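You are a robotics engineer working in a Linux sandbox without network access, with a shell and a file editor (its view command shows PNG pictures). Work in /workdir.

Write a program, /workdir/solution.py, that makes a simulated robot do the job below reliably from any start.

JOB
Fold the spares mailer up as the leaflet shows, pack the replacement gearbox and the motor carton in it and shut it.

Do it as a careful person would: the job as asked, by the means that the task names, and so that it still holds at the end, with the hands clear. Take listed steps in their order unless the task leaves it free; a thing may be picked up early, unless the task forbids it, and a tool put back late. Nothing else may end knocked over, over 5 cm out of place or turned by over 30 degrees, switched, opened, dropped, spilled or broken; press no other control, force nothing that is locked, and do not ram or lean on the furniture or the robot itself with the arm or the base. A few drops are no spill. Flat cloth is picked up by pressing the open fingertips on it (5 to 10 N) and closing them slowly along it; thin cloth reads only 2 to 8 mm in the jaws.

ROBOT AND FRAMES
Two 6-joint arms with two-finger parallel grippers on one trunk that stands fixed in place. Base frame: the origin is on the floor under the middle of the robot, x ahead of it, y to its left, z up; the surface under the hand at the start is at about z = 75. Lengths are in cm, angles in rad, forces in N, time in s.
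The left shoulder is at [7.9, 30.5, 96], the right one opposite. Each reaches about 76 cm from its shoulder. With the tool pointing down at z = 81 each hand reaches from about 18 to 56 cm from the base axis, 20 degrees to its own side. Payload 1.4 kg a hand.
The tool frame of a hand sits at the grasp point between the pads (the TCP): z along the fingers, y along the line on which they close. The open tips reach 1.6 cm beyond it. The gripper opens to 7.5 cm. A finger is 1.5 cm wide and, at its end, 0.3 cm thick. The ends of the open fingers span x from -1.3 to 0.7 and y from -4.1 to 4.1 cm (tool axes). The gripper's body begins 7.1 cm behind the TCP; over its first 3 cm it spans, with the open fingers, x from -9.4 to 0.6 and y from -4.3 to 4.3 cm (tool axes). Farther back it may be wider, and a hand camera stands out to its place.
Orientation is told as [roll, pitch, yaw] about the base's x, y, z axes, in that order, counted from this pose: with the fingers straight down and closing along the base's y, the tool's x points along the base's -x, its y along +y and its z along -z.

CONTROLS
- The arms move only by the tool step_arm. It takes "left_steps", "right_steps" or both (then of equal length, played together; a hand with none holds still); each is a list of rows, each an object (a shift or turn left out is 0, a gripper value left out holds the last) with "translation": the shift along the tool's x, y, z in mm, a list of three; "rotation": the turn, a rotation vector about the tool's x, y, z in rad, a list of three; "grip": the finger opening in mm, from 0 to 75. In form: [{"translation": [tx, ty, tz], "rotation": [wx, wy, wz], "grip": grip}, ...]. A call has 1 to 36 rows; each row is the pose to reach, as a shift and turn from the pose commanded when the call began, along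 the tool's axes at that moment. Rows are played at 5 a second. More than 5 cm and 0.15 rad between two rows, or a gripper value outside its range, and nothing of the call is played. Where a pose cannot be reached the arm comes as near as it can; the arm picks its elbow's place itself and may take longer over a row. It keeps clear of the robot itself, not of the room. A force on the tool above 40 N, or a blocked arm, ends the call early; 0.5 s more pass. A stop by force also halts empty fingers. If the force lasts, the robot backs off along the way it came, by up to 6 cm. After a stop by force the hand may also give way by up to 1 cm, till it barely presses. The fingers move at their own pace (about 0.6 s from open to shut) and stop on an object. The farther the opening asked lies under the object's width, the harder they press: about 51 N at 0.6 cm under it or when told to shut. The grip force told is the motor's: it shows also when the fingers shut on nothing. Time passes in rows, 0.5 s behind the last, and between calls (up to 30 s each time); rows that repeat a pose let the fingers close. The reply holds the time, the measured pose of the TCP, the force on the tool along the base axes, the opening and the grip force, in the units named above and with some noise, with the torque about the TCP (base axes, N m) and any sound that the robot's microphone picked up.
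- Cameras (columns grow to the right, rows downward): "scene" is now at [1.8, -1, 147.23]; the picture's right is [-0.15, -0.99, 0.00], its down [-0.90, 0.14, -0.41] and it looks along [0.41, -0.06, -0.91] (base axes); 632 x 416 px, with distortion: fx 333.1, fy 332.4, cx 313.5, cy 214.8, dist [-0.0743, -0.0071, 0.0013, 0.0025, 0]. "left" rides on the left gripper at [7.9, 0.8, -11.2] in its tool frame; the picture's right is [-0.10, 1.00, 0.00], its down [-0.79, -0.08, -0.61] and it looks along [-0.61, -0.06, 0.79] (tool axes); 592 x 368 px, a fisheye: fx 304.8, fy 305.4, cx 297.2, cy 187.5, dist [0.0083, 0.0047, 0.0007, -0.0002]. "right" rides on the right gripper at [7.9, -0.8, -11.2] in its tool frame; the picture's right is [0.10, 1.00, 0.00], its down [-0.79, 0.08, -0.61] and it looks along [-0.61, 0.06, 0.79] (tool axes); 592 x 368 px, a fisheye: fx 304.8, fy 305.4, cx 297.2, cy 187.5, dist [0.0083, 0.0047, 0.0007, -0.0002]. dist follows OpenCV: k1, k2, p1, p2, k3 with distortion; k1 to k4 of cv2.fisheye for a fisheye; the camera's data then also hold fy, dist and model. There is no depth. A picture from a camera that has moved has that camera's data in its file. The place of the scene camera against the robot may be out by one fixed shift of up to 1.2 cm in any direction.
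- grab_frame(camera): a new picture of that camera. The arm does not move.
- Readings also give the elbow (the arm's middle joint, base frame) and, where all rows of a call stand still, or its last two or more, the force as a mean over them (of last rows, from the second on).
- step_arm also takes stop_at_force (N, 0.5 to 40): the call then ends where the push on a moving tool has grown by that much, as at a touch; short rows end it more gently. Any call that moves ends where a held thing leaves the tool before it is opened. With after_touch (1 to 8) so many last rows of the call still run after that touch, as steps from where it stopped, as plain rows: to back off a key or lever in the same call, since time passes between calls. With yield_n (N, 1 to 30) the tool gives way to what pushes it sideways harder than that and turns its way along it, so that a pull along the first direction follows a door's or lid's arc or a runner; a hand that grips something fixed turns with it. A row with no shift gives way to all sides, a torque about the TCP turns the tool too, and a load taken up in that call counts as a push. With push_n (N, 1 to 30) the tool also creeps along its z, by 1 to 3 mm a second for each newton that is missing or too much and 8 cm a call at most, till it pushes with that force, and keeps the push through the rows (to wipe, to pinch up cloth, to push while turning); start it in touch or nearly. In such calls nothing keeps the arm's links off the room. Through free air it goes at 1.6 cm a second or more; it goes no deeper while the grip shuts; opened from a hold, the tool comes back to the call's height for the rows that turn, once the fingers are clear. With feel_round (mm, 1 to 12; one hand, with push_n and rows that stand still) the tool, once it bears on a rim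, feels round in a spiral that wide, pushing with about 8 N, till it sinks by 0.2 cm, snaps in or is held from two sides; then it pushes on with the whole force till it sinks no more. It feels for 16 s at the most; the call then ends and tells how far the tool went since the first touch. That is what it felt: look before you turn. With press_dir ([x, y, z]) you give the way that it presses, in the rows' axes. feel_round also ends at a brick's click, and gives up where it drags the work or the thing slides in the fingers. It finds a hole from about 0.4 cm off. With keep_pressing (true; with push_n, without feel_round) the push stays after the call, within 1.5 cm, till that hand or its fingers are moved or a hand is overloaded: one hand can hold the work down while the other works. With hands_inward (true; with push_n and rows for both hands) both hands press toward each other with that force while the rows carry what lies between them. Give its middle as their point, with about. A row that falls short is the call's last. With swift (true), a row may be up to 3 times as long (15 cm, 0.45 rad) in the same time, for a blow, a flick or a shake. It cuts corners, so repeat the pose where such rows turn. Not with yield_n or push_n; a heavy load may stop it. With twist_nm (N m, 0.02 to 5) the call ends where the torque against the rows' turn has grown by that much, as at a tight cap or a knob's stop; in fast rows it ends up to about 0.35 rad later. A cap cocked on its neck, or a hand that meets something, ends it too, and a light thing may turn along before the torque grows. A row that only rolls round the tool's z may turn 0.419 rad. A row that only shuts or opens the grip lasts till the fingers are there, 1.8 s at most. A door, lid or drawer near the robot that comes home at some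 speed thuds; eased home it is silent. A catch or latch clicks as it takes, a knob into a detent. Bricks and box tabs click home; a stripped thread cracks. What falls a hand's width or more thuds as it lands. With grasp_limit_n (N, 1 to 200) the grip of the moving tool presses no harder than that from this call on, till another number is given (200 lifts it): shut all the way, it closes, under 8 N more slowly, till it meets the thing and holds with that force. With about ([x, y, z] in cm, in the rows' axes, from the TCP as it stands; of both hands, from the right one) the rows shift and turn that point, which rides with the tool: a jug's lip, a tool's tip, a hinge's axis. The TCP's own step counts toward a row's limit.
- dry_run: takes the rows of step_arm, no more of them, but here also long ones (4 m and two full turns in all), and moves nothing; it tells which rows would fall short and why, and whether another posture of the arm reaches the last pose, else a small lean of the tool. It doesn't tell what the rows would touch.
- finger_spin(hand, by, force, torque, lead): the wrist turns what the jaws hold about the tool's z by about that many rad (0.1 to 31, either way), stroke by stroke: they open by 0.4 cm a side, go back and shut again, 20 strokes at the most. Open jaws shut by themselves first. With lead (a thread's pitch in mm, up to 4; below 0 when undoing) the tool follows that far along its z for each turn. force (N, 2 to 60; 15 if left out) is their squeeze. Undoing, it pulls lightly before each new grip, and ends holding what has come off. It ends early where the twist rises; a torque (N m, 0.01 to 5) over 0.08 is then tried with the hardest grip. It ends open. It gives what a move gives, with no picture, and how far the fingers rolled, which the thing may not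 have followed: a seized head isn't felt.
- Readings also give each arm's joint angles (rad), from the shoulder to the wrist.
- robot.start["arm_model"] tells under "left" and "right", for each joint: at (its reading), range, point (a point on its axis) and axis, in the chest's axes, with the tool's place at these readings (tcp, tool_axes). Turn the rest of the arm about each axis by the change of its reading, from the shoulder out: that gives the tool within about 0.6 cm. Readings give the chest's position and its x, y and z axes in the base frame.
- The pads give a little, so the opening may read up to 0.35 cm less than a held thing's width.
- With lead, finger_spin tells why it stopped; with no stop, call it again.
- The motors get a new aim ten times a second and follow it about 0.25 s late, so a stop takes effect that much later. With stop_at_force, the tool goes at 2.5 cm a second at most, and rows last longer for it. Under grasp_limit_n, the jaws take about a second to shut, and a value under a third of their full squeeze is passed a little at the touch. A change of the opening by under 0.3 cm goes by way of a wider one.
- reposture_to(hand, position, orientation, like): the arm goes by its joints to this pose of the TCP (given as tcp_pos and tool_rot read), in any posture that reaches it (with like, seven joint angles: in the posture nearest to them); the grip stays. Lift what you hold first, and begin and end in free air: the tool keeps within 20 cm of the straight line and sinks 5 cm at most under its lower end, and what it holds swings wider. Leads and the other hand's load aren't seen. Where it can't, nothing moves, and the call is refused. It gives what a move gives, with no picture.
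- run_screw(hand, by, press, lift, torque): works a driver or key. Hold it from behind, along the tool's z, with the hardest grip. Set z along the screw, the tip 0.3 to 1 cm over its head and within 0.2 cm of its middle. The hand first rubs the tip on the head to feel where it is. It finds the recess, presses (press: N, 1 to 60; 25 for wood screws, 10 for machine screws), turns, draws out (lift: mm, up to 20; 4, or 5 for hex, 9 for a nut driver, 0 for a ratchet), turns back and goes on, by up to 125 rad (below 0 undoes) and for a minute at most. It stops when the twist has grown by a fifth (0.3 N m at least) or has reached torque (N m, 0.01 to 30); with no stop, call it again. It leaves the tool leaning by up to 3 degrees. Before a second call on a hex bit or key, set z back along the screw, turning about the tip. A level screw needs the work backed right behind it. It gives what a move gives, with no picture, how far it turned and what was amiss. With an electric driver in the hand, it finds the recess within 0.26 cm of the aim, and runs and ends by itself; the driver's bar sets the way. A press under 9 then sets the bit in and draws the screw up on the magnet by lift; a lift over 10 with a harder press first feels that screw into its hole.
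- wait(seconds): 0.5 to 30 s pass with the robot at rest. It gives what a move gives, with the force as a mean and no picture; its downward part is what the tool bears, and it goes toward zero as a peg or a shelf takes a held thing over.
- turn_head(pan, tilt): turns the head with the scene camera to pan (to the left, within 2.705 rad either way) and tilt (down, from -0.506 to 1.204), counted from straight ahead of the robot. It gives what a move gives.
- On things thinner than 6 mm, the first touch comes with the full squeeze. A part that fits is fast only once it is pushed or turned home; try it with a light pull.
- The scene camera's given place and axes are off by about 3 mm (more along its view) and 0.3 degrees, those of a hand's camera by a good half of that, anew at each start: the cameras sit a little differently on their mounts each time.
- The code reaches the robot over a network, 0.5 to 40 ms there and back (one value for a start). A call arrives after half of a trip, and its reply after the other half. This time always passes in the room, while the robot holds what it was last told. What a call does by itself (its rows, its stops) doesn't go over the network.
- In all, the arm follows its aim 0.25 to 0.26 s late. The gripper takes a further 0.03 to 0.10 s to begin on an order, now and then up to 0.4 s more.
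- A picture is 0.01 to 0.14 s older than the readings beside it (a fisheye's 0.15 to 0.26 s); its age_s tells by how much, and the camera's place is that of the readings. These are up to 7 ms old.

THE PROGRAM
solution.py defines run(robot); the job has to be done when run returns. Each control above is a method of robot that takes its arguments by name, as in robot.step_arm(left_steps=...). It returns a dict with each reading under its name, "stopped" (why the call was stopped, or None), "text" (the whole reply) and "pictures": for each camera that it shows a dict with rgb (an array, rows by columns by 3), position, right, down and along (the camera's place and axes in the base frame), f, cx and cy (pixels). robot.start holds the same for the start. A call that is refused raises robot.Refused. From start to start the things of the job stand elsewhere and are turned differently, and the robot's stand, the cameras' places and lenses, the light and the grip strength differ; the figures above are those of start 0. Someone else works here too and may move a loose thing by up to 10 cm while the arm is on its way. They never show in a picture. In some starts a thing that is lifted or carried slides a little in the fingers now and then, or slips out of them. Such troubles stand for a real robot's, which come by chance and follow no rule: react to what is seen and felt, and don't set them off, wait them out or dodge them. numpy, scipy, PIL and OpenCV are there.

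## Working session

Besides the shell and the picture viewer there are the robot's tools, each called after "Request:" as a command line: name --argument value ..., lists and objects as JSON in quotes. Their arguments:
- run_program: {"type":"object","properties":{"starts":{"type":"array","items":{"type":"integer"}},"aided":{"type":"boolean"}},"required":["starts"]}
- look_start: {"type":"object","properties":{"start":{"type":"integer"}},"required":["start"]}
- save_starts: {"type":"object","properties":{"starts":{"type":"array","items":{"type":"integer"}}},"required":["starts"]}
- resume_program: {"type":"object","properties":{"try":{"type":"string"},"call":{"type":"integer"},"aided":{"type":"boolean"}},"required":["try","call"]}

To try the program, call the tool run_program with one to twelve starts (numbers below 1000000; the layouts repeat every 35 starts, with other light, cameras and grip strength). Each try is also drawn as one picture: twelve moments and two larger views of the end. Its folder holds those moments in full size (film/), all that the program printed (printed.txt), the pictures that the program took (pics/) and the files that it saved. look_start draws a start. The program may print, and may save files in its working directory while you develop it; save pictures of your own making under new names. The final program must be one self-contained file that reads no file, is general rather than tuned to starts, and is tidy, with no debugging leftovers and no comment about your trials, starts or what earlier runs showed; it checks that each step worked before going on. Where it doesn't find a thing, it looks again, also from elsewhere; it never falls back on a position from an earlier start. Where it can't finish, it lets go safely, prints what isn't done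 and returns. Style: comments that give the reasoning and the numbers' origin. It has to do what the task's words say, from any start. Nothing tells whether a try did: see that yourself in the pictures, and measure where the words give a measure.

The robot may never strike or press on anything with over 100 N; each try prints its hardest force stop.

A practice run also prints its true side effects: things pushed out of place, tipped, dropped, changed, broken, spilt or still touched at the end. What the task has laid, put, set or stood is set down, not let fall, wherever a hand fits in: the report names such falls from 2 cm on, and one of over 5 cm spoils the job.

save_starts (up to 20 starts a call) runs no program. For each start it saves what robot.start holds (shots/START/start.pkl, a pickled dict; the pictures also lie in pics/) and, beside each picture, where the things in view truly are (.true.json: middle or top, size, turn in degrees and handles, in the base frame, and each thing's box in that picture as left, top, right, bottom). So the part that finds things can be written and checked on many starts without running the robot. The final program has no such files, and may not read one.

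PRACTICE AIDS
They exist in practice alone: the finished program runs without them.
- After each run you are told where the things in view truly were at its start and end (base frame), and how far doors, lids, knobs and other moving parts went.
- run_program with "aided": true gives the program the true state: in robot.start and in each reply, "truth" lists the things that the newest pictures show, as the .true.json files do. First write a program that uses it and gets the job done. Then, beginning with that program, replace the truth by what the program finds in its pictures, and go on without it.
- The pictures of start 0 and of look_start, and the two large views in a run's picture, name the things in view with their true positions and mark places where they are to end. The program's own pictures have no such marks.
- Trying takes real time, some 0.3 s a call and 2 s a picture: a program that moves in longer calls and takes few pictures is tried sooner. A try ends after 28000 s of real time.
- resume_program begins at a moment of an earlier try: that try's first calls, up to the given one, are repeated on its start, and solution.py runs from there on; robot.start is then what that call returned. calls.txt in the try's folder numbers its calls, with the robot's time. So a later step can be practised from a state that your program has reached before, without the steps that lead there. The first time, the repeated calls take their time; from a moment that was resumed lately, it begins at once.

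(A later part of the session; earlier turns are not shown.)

View /workdir/tmp/s0.png

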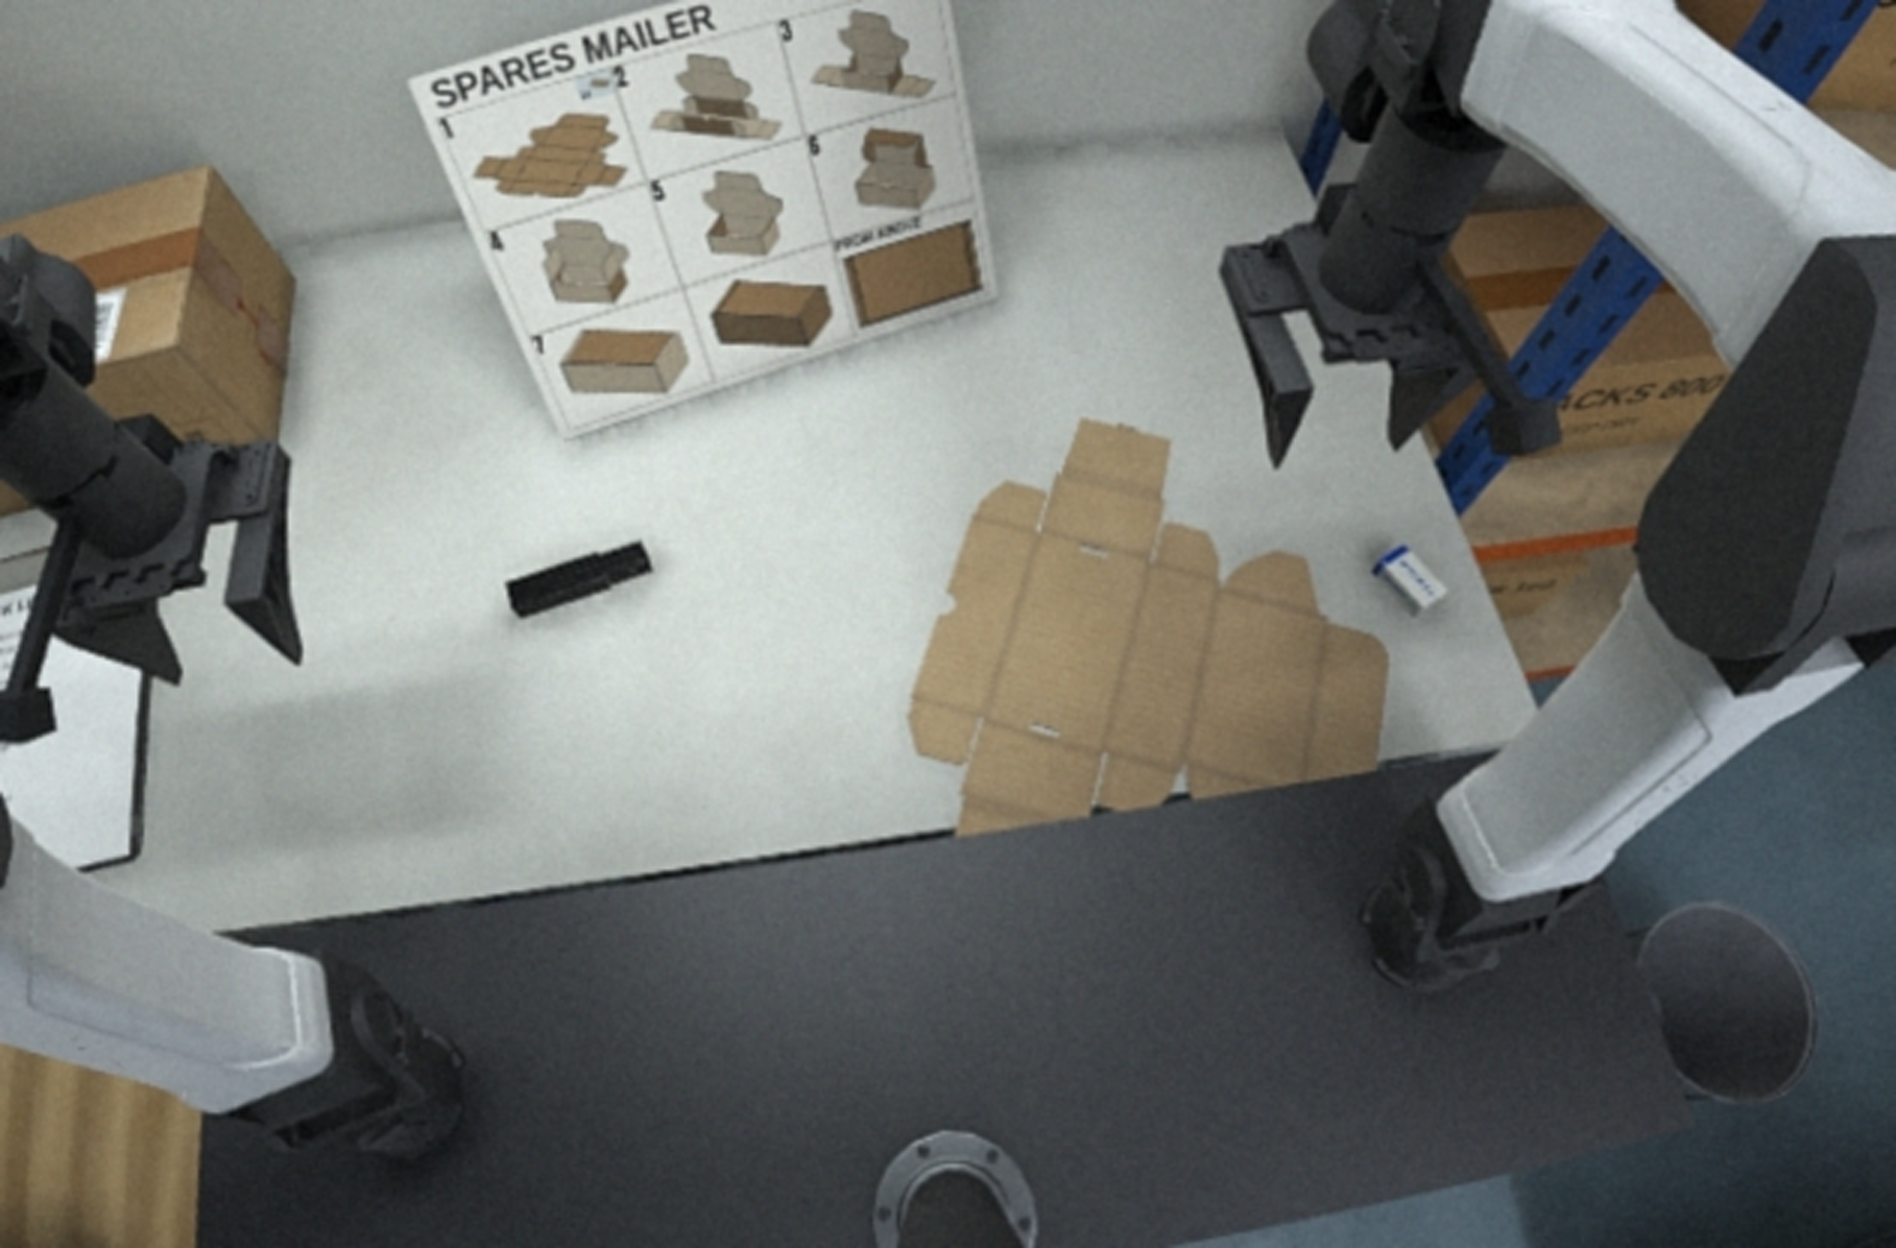

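View /workdir/tmp/grid0.png

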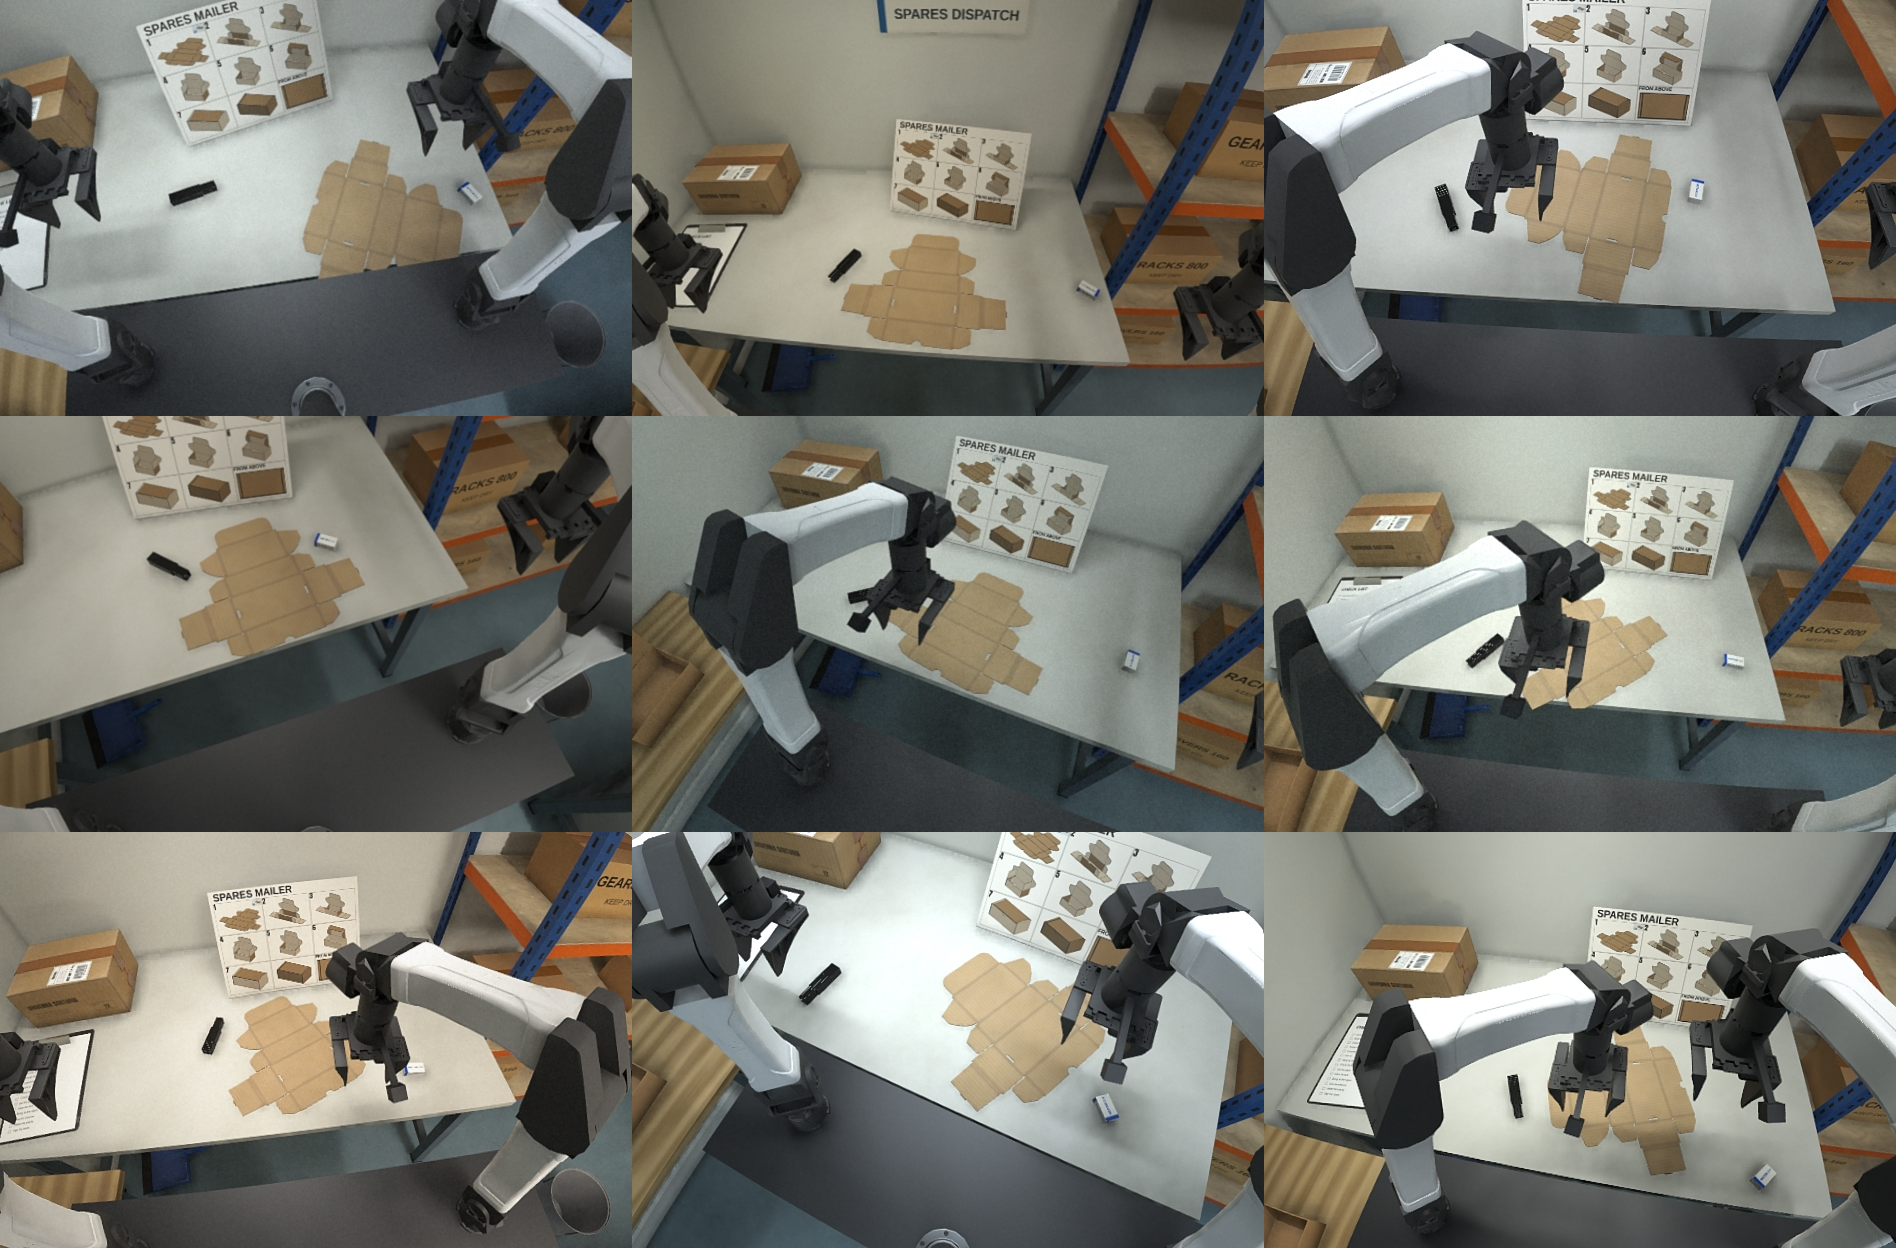

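View /workdir/tmp/grid1.png

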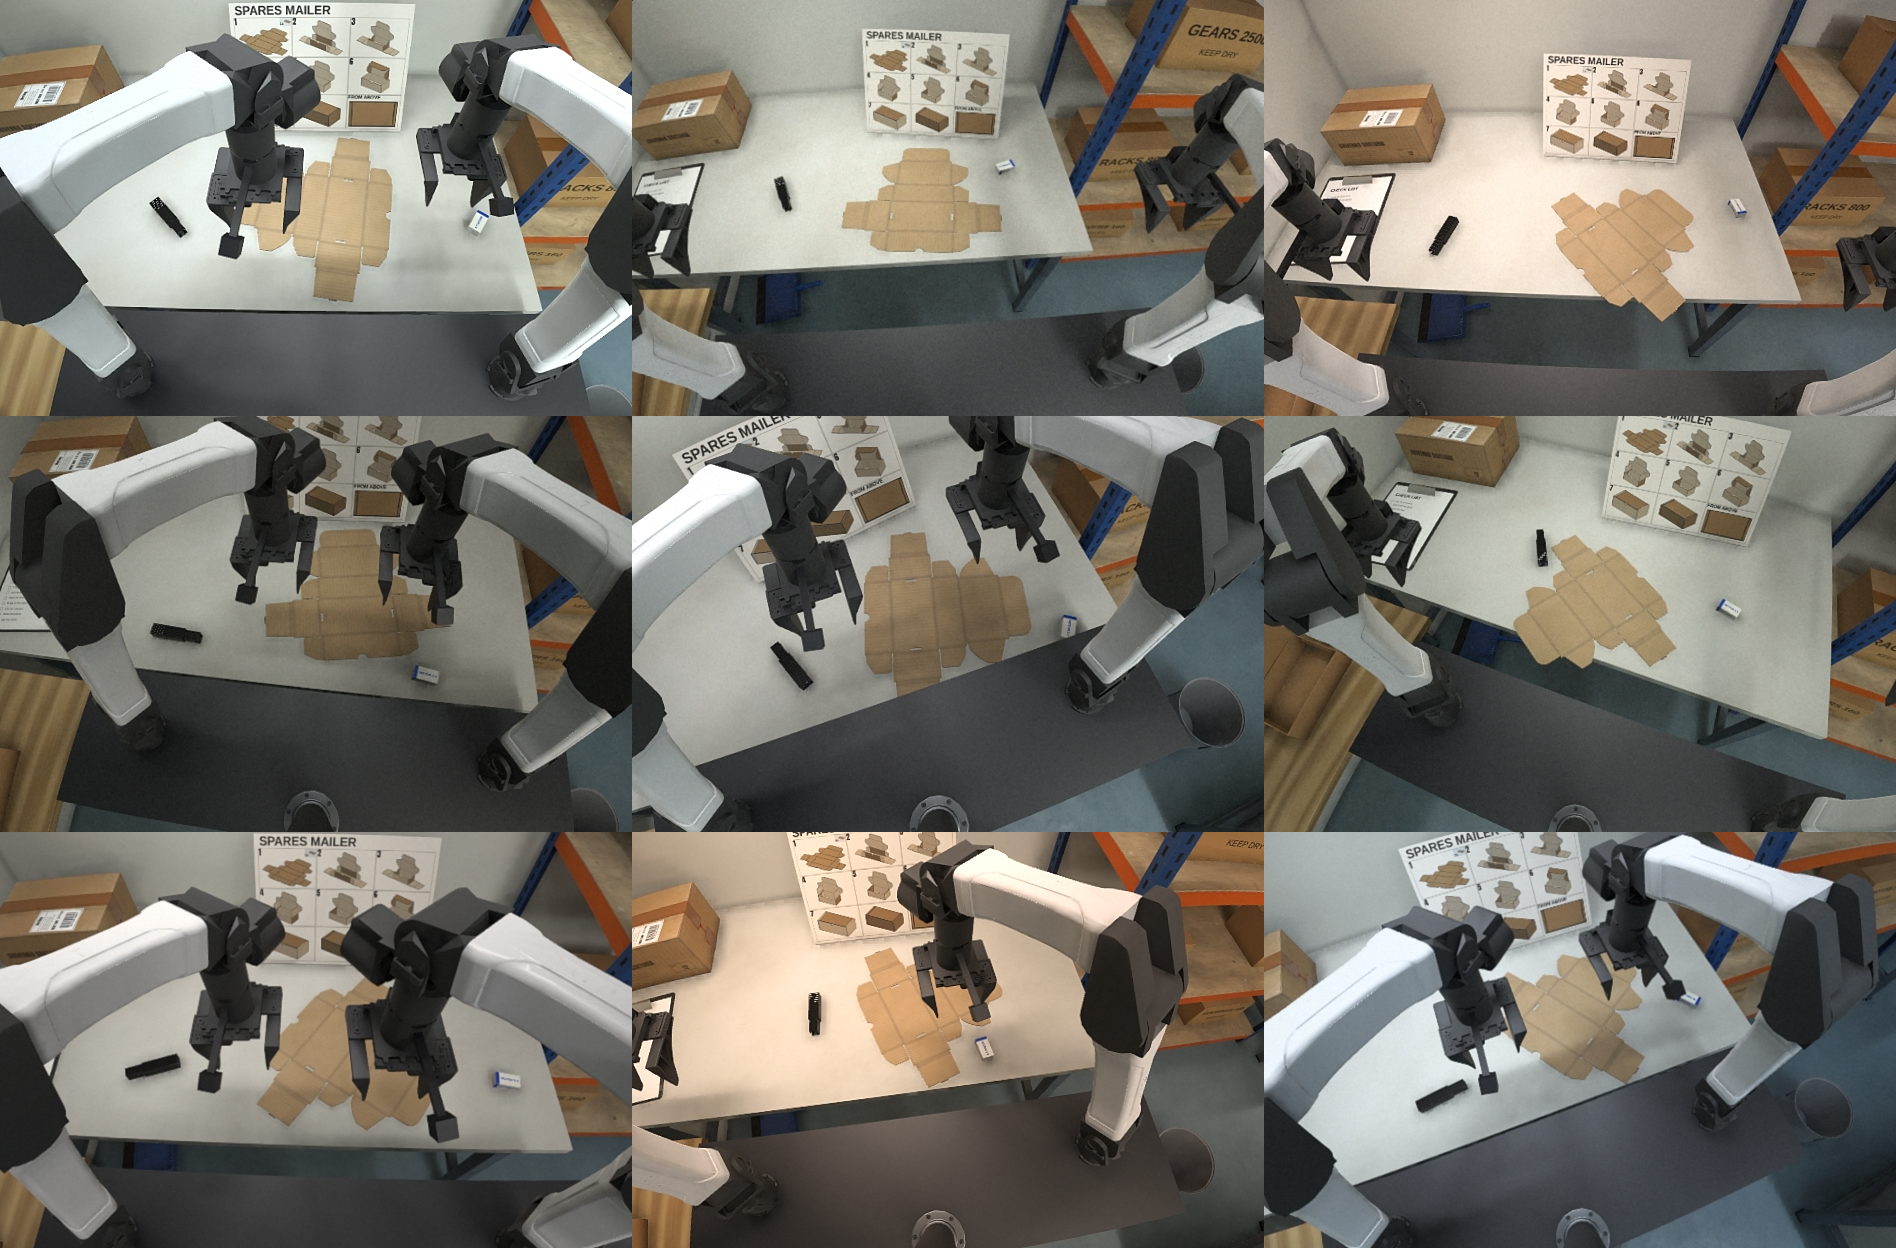

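View /workdir/tmp/grid2.png

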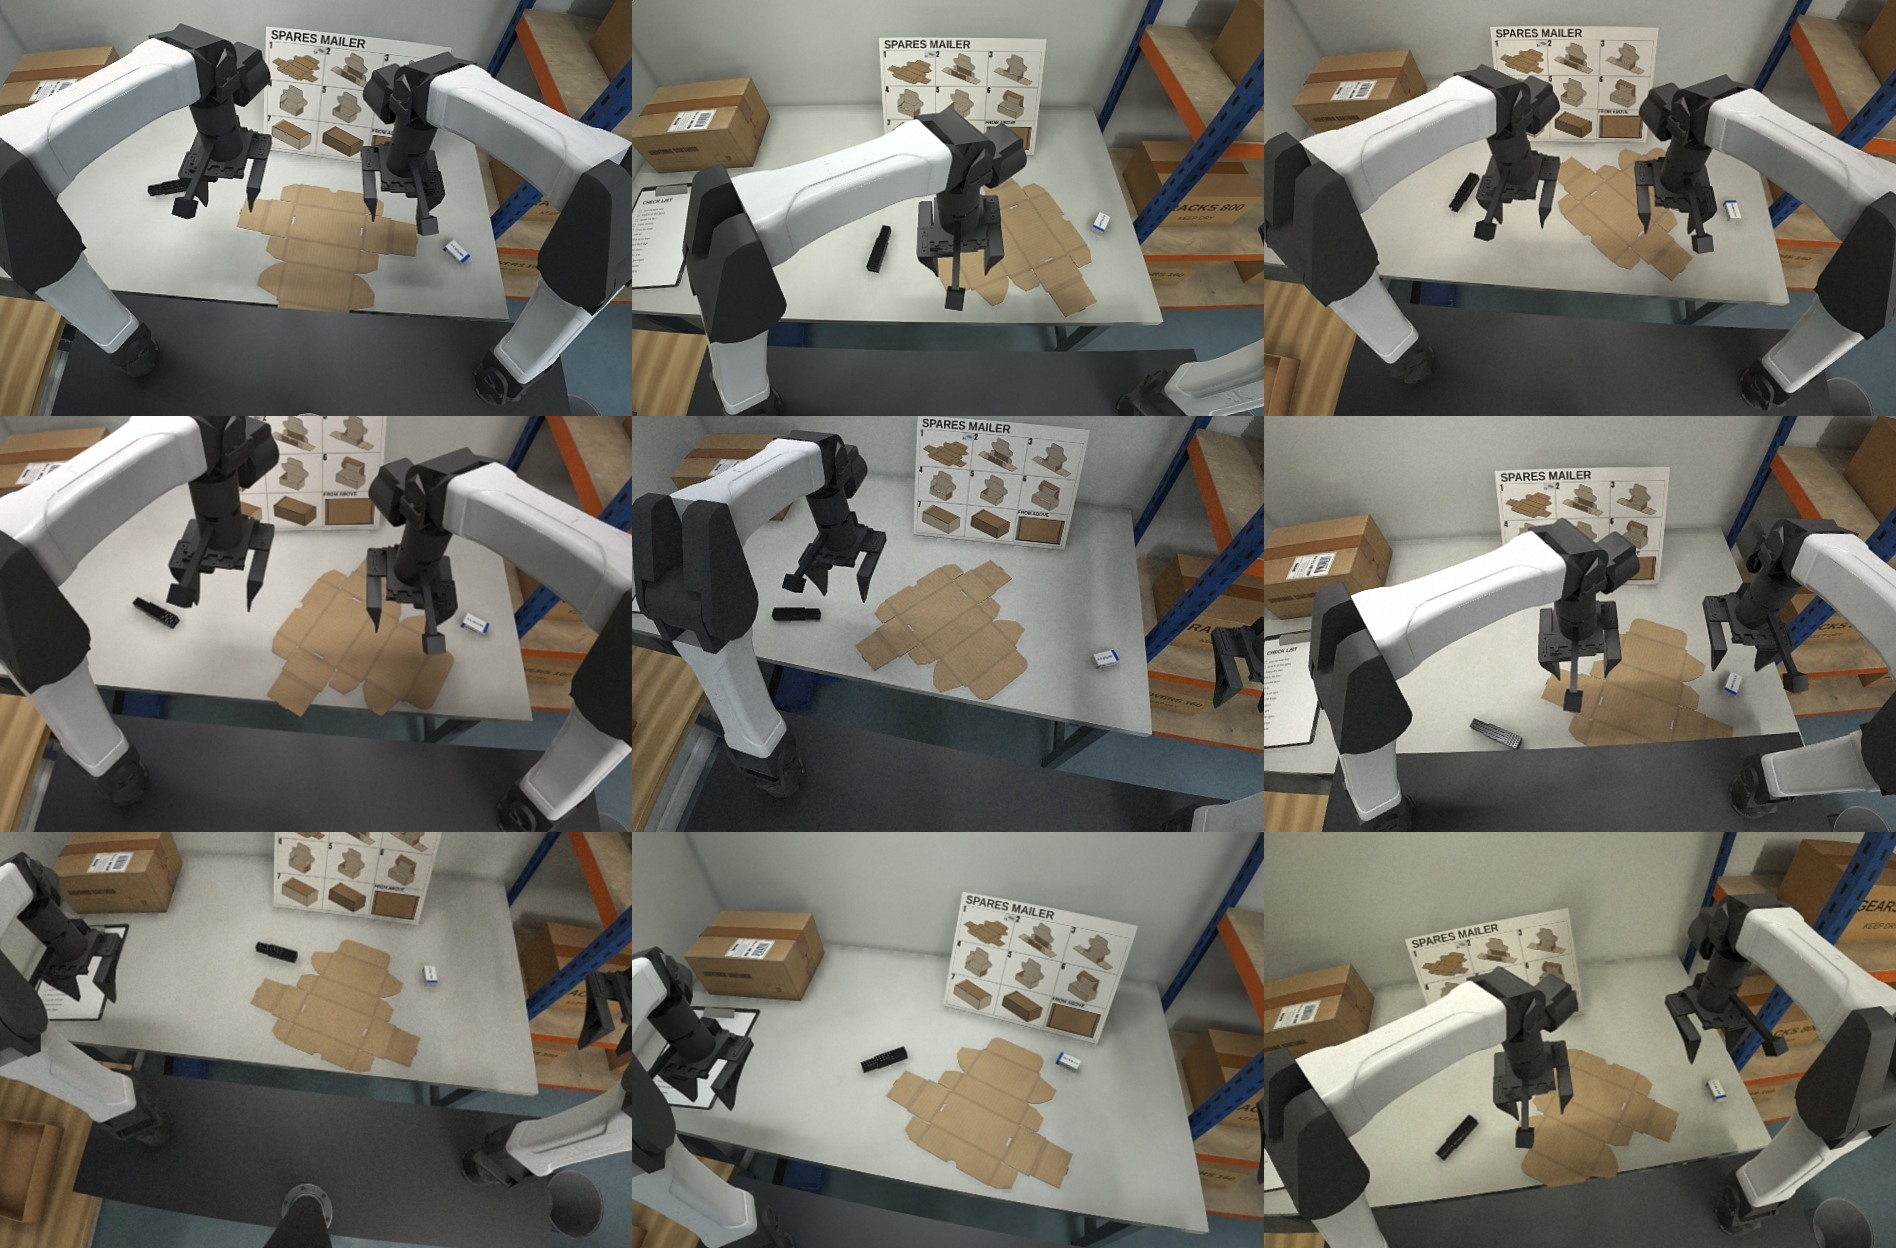

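View /workdir/tmp/grid3.png

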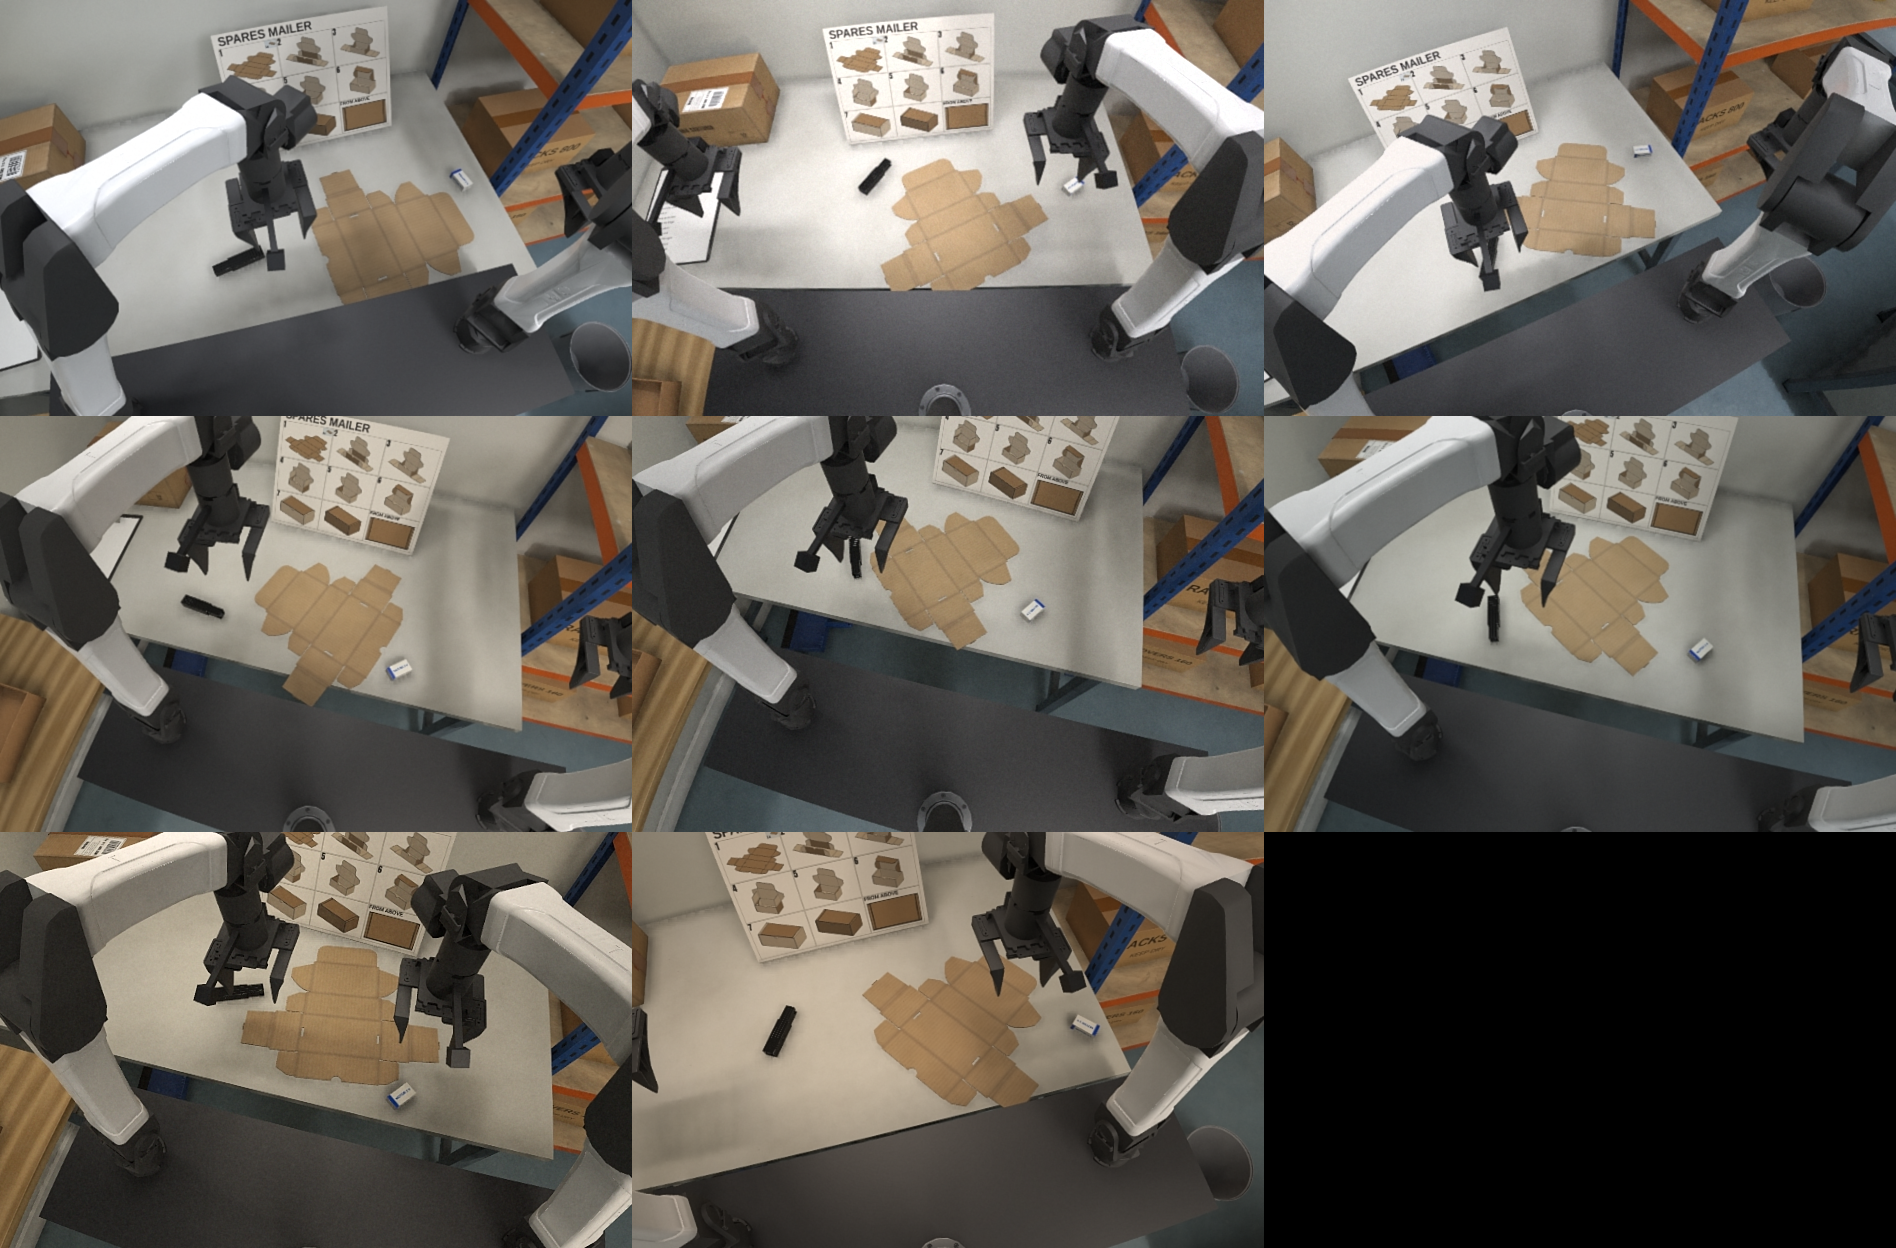

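```bash
cd /workdir && cat > tmp/geo.py <<'E'
import pickle,json,numpy as np,collections
acc=collections.defaultdict(lambda: collections.defaultdict(list))
poses={}
for s in range(35):
    T={}
    for c in ['scene','left','right']:
        for t in json.load(open(f'shots/{s}/pics/000_{c}.true.json'))['things']: T[t['name']]=t
    m=T['spares mailer']; c=np.array(m['centre']); a=np.radians(m['yaw'])
    R=np.array([[np.cos(a),-np.sin(a),0],[np.sin(a),np.cos(a),0],[0,0,1]])
    for n,t in T.items():
        if not n.startswith('spares mailer '): continue
        for k in ('centre','pivot','top'):
            if k in t: acc[n][k].append(R.T@(np.array(t[k])-c))
        if 'handles' in t: acc[n]['h'].append(R.T@(np.array(t['handles'][0])-c))
        if 'axis' in t: acc[n]['axis'].append(R.T@np.array(t['axis'])); acc[n]['now'].append([t['now']]+t['shut_open'])
for n in sorted(acc):
    print(n[14:].ljust(18),' '.join(f'{k}={np.round(np.mean(v,0),2).tolist()}' for k,v in acc[n].items()), np.max(np.abs(acc[n].get('now',[[0]])),0)[0])
E
python3 tmp/geo.py; python3 -c "import mujoco; print(mujoco.__version__)"
```

```text
back wall          centre=[-0.0, 7.61, 0.0] pivot=[0.0, 4.65, 0.0] axis=[1.0, 0.0, 0.0] now=[0.0, 90.0, 0.0] 0.0
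front wall         centre=[0.0, -7.57, 0.0] pivot=[0.01, -4.65, 0.0] axis=[-1.0, -0.0, 0.0] now=[0.0, 90.0, 0.0] 0.0
inside             top=[0.01, 0.4, 0.2] 0
left back ear      centre=[-10.51, 7.44, 0.0] pivot=[-8.49, 7.67, 0.0] h=[-11.94, 7.06, 0.0] axis=[-0.0, 1.0, 0.0] now=[0.0, 90.0, 0.0] 0.0
left front ear     centre=[-10.5, -7.44, 0.0] pivot=[-8.48, -7.68, 0.0] h=[-11.93, -7.08, 0.0] axis=[-0.0, 1.0, 0.0] now=[0.0, 90.0, 0.0] 0.0
left inner wall    centre=[-18.27, -0.01, 0.0] pivot=[-15.41, 0.0, 0.0] h=[-20.41, -0.0, 0.0] axis=[-0.0, 1.0, 0.0] now=[0.0, 90.0, 0.0] 0.0
left lid wing      centre=[-9.84, 14.99, 0.0] pivot=[-7.72, 14.87, 0.0] h=[-11.92, 15.85, 0.0] axis=[-0.0, 1.0, 0.0] now=[0.0, 90.0, 0.0] 0.0
left outer wall    centre=[-11.8, 0.0, 0.0] pivot=[-8.83, -0.0, 0.0] axis=[-0.0, 1.0, 0.0] now=[0.0, 90.0, 0.0] 0.0
left wall top      centre=[-15.08, 0.0, 0.0] pivot=[-14.71, -0.0, 0.0] axis=[-0.0, 1.0, 0.0] now=[0.0, 90.0, 0.0] 0.0
lid                centre=[-0.03, 15.06, 0.0] pivot=[-0.01, 10.53, 0.0] axis=[1.0, 0.0, 0.0] now=[0.0, 90.0, 0.0] 0.0
right back ear     centre=[10.49, 7.45, 0.0] pivot=[8.49, 7.68, 0.0] h=[11.93, 7.09, 0.0] axis=[0.0, -1.0, 0.0] now=[0.0, 90.0, 0.0] 0.0
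right front ear    centre=[10.51, -7.44, 0.0] pivot=[8.49, -7.66, 0.0] h=[11.95, -7.05, 0.0] axis=[0.0, -1.0, 0.0] now=[0.0, 90.0, 0.0] 0.0
right inner wall   centre=[18.27, -0.01, 0.0] pivot=[15.41, 0.0, 0.0] h=[20.41, 0.01, 0.0] axis=[0.0, -1.0, 0.0] now=[0.0, 90.0, 0.0] 0.0
right lid wing     centre=[9.79, 15.02, 0.0] pivot=[7.68, 14.89, 0.0] h=[11.89, 15.9, 0.0] axis=[0.0, -1.0, 0.0] now=[0.0, 90.0, 0.0] 0.0
right outer wall   centre=[11.81, -0.0, 0.0] pivot=[8.83, 0.0, 0.0] axis=[0.0, -1.0, 0.0] now=[0.0, 90.0, 0.0] 0.0
right wall top     centre=[15.08, 0.0, 0.0] pivot=[14.73, -0.0, 0.0] axis=[0.0, -1.0, 0.0] now=[0.0, 90.0, 0.0] 0.0
tuck flap          centre=[-0.06, 22.12, 0.0] pivot=[-0.04, 19.5, 0.0] h=[-0.07, 23.93, 0.0] axis=[1.0, 0.0, 0.0] now=[0.0, 90.0, 0.0] 0.0
3.10.0
```

Request:
look_start --start 24

```text
t: 0.0
left_tcp_pos: [27.16, 45.28, 96.01]
left_tool_rot: [0.016, 0.005, 0.002]
left_force: [0.3, 1.0, -0.5]
left_torque: [0.01, 0.0, 0.0]
left_width: 7.5
left_grip_force: 0.0
left_joint angles: [-0.531, 0.098, 0.0, 1.803, 1.237, 1.587, -0.529]
left_elbow: [9.89, 32.29, 122.29]
right_tcp_pos: [25.24, -47.65, 100.83]
right_tool_rot: [-0.016, 0.002, 0.0]
right_force: [-0.2, 0.5, -0.3]
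right_torque: [0.0, -0.02, -0.02]
right_width: 7.5
right_grip_force: 0.0
right_joint angles: [-0.634, 0.086, 0.0, 1.625, 1.424, 1.585, -0.634]
right_elbow: [9.39, -32.5, 122.3]
chest position: [0.01, -0.01, 96.02]
chest axes: [[1.0, 0.0, 0.0], [0.0, 1.0, 0.0], [0.0, 0.0, 1.0]]
head pan, tilt: [0.113, 1.192]
pictures: runs/003_start24/pics/000_scene.png, runs/003_start24/pics/000_right.png, runs/003_start24/pics/000_left.png
```

```bash
mkdir -p /workdir/dev && cd /workdir
cat > dev/lib0.py <<'E'
import numpy as np, time, pickle
from scipy.spatial.transform import Rotation as Rot
R0 = np.diag([-1.0, 1.0, -1.0])
def rot_of(rpy): return Rot.from_euler('xyz', rpy).as_matrix() @ R0
def rpy_of(R): return Rot.from_matrix(R @ R0.T).as_euler('xyz')
def unit(v): v=np.array(v,float); return v/np.linalg.norm(v)
def frame(z, x):
    z=unit(z); x=np.array(x,float); x=unit(x-z*(x@z)); return np.column_stack([x,np.cross(z,x),z])
class Bot:
    def __init__(s, robot):
        s.r=robot; s.last=robot.start
        s.cmd={h:s.meas(h) for h in ('left','right')}
        s.grip={h:75 for h in s.cmd}
    def meas(s,h): return np.array(s.last[h+'_tcp_pos'],float), rot_of(s.last[h+'_tool_rot'])
    def go(s, left=None, right=None, step=3.0, ang=0.12, hold=0, **kw):
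        tg={h:t for h,t in (('left',left),('right',right)) if t is not None}
        n=1
        for h,t in tg.items():
            p,R=s.cmd[h]
            n=max(n,int(np.ceil(np.linalg.norm(np.array(t[0])-p)/step)),int(np.ceil(Rot.from_matrix(R.T@t[1]).magnitude()/ang)))
        paths={}
        for h,t in tg.items():
            p,R=s.cmd[h]; w=Rot.from_matrix(R.T@t[1]).as_rotvec()
            g=t[2] if len(t)>2 else s.grip[h]
            paths[h]=[(p+(np.array(t[0])-p)*min(1,k/n), R@Rot.from_rotvec(w*min(1,k/n)).as_matrix(), g) for k in range(1,n+1+hold)]
        return s.play(paths,**kw)
    def play(s,paths,**kw):
        n=len(next(iter(paths.values())))
        for i in range(0,n,36):
            a={}
            for h,P in paths.items():
                p,R=s.cmd[h]
                a[h+'_steps']=[dict(translation=(10*R.T@(q-p)).tolist(),rotation=Rot.from_matrix(R.T@Q).as_rotvec().tolist(),grip=float(g)) for q,Q,g in P[i:i+36]]
            s.last=s.r.step_arm(**a,**kw)
            for h,P in paths.items():
                q,Q,g=P[i:i+36][-1]; s.cmd[h]=(np.array(q,float),Q); s.grip[h]=g
            if s.last['stopped']:
                print('STOP',s.last['stopped'])
                for h in paths: s.cmd[h]=s.meas(h)
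                break
        return s.last
    def err(s,h):
        p,R=s.meas(h); q,Q=s.cmd[h]
        return f"{h} t={s.last['t']} p={p} dp={np.round(p-q,2)} dr={np.round(np.degrees(Rot.from_matrix(R@Q.T).as_rotvec()),1)} F={s.last[h+'_force']} w={s.last[h+'_width']}"
E
cat > dev/e1.py <<'E'
def run(robot):
    b=Bot(robot)
    print([m for m in dir(robot) if not m.startswith('_')])
    t=time.time()
    r=b.go(left=([30,20,95],rot_of([0,0,0])))
    print(r['text']); print(list(r.keys()), list(r['pictures'].keys()), time.time()-t)
    print(b.err('left'))
    # camera straight down over the blank
    R=rot_of([0,0.55,0])
    for p in ([30,8,92],[42,0,92]):
        b.go(left=(p,rot_of([0,0.3,0]))); print(b.err('left'))
        t=time.time(); r=robot.grab_frame(camera='left'); print(time.time()-t)
    print(r['text'], list(r.keys()))
    b.go(left=([48,5,97],rot_of([0,-0.55,0]))); print(b.err('left'))
    robot.grab_frame(camera='left')
    b.go(left=([54,2,93],rot_of([0,-0.55,0]))); print(b.err('left'))
    robot.grab_frame(camera='left'); robot.grab_frame(camera='scene')
    b.go(left=([35,20,115],rot_of([0,-1.0,-0.3]))); print(b.err('left'))
    r=robot.turn_head(pan=0,tilt=0.8); print(r['text'])
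    b.go(left=([25,-3,125],rot_of([0,-1.4,-1.2]))); print(b.err('left'))
    robot.grab_frame(camera='scene')
    print(robot.dry_run(left_steps=[dict(translation=[0,0,300])])['text'])
E
cat dev/lib0.py dev/e1.py > solution.py
```

```text
(no output)
```

Request:
run_program --starts '[24]' --aided true

```text
start 24: the program ran to its end; ended at 15 s after 15 calls; force stops 0; side effects: none; picture: runs/004_start24/film.png
truly, at the start (base frame, cm): spares mailer middle [37.6, -1.3, 75.1], turned -107.0 degrees; replacement gearbox middle [55.8, 15.9, 76.0], turned 77.0 degrees; spares mailer inside top [38.0, -1.4, 75.3], turned -107.0 degrees; motor carton middle [53.0, -25.1, 76.0], turned 6.0 degrees; spares mailer right inner wall middle [32.2, -18.7, 75.1], turned to -0.0 degrees (shut 90.0, open 0.0); spares mailer left inner wall middle [43.0, 16.2, 75.1], turned to -0.0 degrees (shut 90.0, open 0.0); clipboard middle [45.5, 71.0, 75.9], turned -84.0 degrees; spares mailer left front ear middle [33.6, 11.0, 75.1], turned to -0.0 degrees (shut 90.0, open 0.0); spares mailer right wall top middle [33.2, -15.7, 75.1], turned to -0.0 degrees (shut 90.0, open 0.0); spares mailer left wall top middle [42.1, 13.1, 75.1], turned to -0.0 degrees (shut 90.0, open 0.0); packing box middle [-7.0, 63.0, 79.0], turned 3.0 degrees; spares mailer left outer wall middle [41.1, 10.0, 75.1], turned to -0.0 degrees (shut 90.0, open 0.0); spares mailer right outer wall middle [34.1, -12.6, 75.1], turned to -0.0 degrees (shut 90.0, open 0.0); packing box lid middle [-7.5, 72.0, 89.0], turned to 105.0 degrees (shut 0.0, open 120.0); spares mailer right back ear middle [41.6, -13.5, 75.1], turned to 0.0 degrees (shut 90.0, open 0.0)
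truly, at the end (base frame, cm): spares mailer middle [37.6, -1.3, 75.1], turned -107.0 degrees; replacement gearbox middle [55.8, 15.9, 76.0], turned 77.0 degrees; spares mailer inside top [38.0, -1.4, 75.3], turned -107.0 degrees; motor carton middle [53.0, -25.1, 76.0], turned 6.0 degrees; spares mailer right inner wall middle [32.2, -18.7, 75.1], turned to -0.0 degrees (shut 90.0, open 0.0); spares mailer right wall top middle [33.2, -15.7, 75.1], turned to -0.0 degrees (shut 90.0, open 0.0); spares mailer right outer wall middle [34.1, -12.6, 75.1], turned to -0.0 degrees (shut 90.0, open 0.0); spares mailer right back ear middle [41.6, -13.5, 75.1], turned to 0.0 degrees (shut 90.0, open 0.0)
truly, parts that move: spares mailer right inner wall turns from 90 (shut) to 0 (open) degrees: -0 at the start, -0 to -0 on the way, -0 at the end; spares mailer left inner wall turns from 90 (shut) to 0 (open) degrees: -0 at the start, -0 to -0 on the way, -0 at the end; spares mailer left front ear turns from 90 (shut) to 0 (open) degrees: -0 at the start, -0 to -0 on the way, -0 at the end; spares mailer right wall top turns from 90 (shut) to 0 (open) degrees: -0 at the start, -0 to -0 on the way, -0 at the end; spares mailer left wall top turns from 90 (shut) to 0 (open) degrees: -0 at the start, -0 to -0 on the way, -0 at the end; spares mailer left outer wall turns from 90 (shut) to 0 (open) degrees: -0 at the start, -0 to -0 on the way, -0 at the end; spares mailer right outer wall turns from 90 (shut) to 0 (open) degrees: -0 at the start, -0 to -0 on the way, -0 at the end; packing box lid turns from 0 (shut) to 120 (open) degrees: 105 at the start, 105 to 105 on the way, 105 at the end
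08, 1.567, 0.335]
left_elbow: [10.68, 28.4, 122.19]
right_tcp_pos: [25.23, -47.68, 100.83]
right_tool_rot: [-0.017, 0.002, 0.0]
right_force: [0.0, 0.6, -0.6]
right_torque: [-0.01, -0.01, 0.04]
right_width: 7.5
right_grip_force: 0.1
right_joint angles: [-0.634, 0.086, 0.0, 1.625, 1.422, 1.585, -0.634]
right_elbow: [9.39, -32.5, 122.3]
left joints allow a turn about the tool's z of: [2.443, -1.745]
chest position: [0.01, -0.01, 96.02]
chest axes: [[1.0, 0.0, 0.0], [0.0, 1.0, 0.0], [0.0, 0.0, 1.0]]
head pan, tilt: [0.113, 1.192]
['stopped', 'text', 't', 'left_tcp_pos', 'left_tool_rot', 'left_force', 'left_torque', 'left_width', 'left_grip_force', 'left_joint angles', 'left_elbow', 'right_tcp_pos', 'right_tool_rot', 'right_force', 'right_torque', 'right_width', 'right_grip_force', 'right_joint angles', 'right_elbow', "left joints allow a turn about the tool's z of", 'chest position', 'chest axes', 'head pan, tilt', 'truth', 'pictures'] [] 2.354457378387451
left t=2.5 p=[29.91 20.09 95.12] dp=[-0.09  0.09  0.12] dr=[-0.2  0.1  0.1] F=[3.5, -2.9, 1.7] w=7.5
left t=4.0 p=[30.15  8.11 92.12] dp=[0.15 0.11 0.12] dr=[-0.3 -0.3  0.2] F=[-4.7, 3.5, -0.1] w=7.5
1.170304775238037
left t=5.0 p=[33.46  5.93 92.04] dp=[-8.54  5.93  0.04] dr=[-0.3 -0.4  0.2] F=[-3.8, 3.4, -0.7] w=7.5
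1.0818941593170166
taken ['stopped', 'text', 'taken', 'truth', 'pictures']
left t=7.1 p=[39.3  10.87 96.89] dp=[-8.7   5.87 -0.11] dr=[-0.   0.2  0.5] F=[-2.5, 1.3, -0.1] w=7.5
left t=8.3 p=[45.24  7.83 93.15] dp=[-8.76  5.83  0.15] dr=[ 0.1 -0.1  0.3] F=[-4.4, 2.9, -1.1] w=7.5
left t=11.3 p=[ 26.43  25.53 114.68] dp=[-8.57  5.53 -0.32] dr=[-0.  -0.2  0.2] F=[0.3, -2.3, -1.3] w=7.5
t: 12.6
left_tcp_pos: [26.43, 25.53, 114.69]
left_tool_rot: [0.001, -1.005, -0.297]
left_force: [1.0, -0.9, -0.3]
left_torque: [-0.01, -0.04, 0.05]
left_width: 7.5
left_grip_force: 0.0
left_joint angles: [0.117, -0.761, 0.0, 1.873, 1.031, 1.422, -0.098]
left_elbow: [-10.11, 31.89, 115.1]
right_tcp_pos: [25.25, -47.66, 100.83]
right_tool_rot: [-0.017, 0.002, 0.0]
right_force: [0.4, -0.8, 0.0]
right_torque: [0.01, -0.03, 0.01]
right_width: 7.5
right_grip_force: 0.1
right_joint angles: [-0.634, 0.086, 0.0, 1.625, 1.422, 1.585, -0.634]
right_elbow: [9.39, -32.5, 122.3]
chest position: [0.01, -0.01, 96.02]
chest axes: [[1.0, 0.0, 0.0], [0.0, 1.0, 0.0], [0.0, 0.0, 1.0]]
head pan, tilt: [0.002, 0.799]
left t=14.9 p=[ 16.45   2.97 124.62] dp=[-8.55  5.97 -0.38] dr=[0.1 0.  0.4] F=[1.2, 1.9, -5.5] w=7.5
every row is in reach
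```

```bash
cd /workdir; ls runs/004_start24 runs/004_start24/*/; cat runs/004_start24/calls.txt | cut -c1-300; head -12 runs/004_start24/printed.txt
```

```text
runs/004_start24:
calls.txt
film
film.png
pics
printed.txt
solution.py

runs/004_start24/film/:
00_0s.png
01_0s.png
02_7s.png
03_7s.png
04_8s.png
05_8s.png
06_15s.png
07_15s.png
08_15s.png
09_15s.png
10_15s.png
11_15s.png

runs/004_start24/pics/:
000_left.json
000_left.png
000_right.json
000_right.png
000_scene.json
000_scene.png
003_left.json
003_left.png
005_left.json
005_left.png
008_left.json
008_left.png
010_left.json
010_left.png
011_scene.json
011_scene.png
016_scene.json
016_scene.png
1 2.5 s step_arm
2 4.0 s step_arm
3 4.0 s grab_frame
4 5.0 s step_arm
5 5.0 s grab_frame
6 7.1 s step_arm
7 7.1 s grab_frame
8 8.3 s step_arm
9 8.3 s grab_frame
10 8.3 s grab_frame
11 11.3 s step_arm
12 12.6 s turn_head
13 14.9 s step_arm
14 14.9 s grab_frame
15 14.9 s dry_run
['Refused', 'start']
t: 2.5
left_tcp_pos: [29.91, 20.09, 95.12]
left_tool_rot: [-0.003, 0.002, 0.002]
left_force: [3.5, -2.9, 1.7]
left_torque: [0.12, 0.07, 0.02]
left_width: 7.5
left_grip_force: 0.1
left_joint angles: [0.333, 0.112, 0.0, 1.822, 1.208, 1.567, 0.335]
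left_elbow: [10.68, 28.4, 122.19]
right_tcp_pos: [25.23, -47.68, 100.83]
right_tool_rot: [-0.017, 0.002, 0.0]
```

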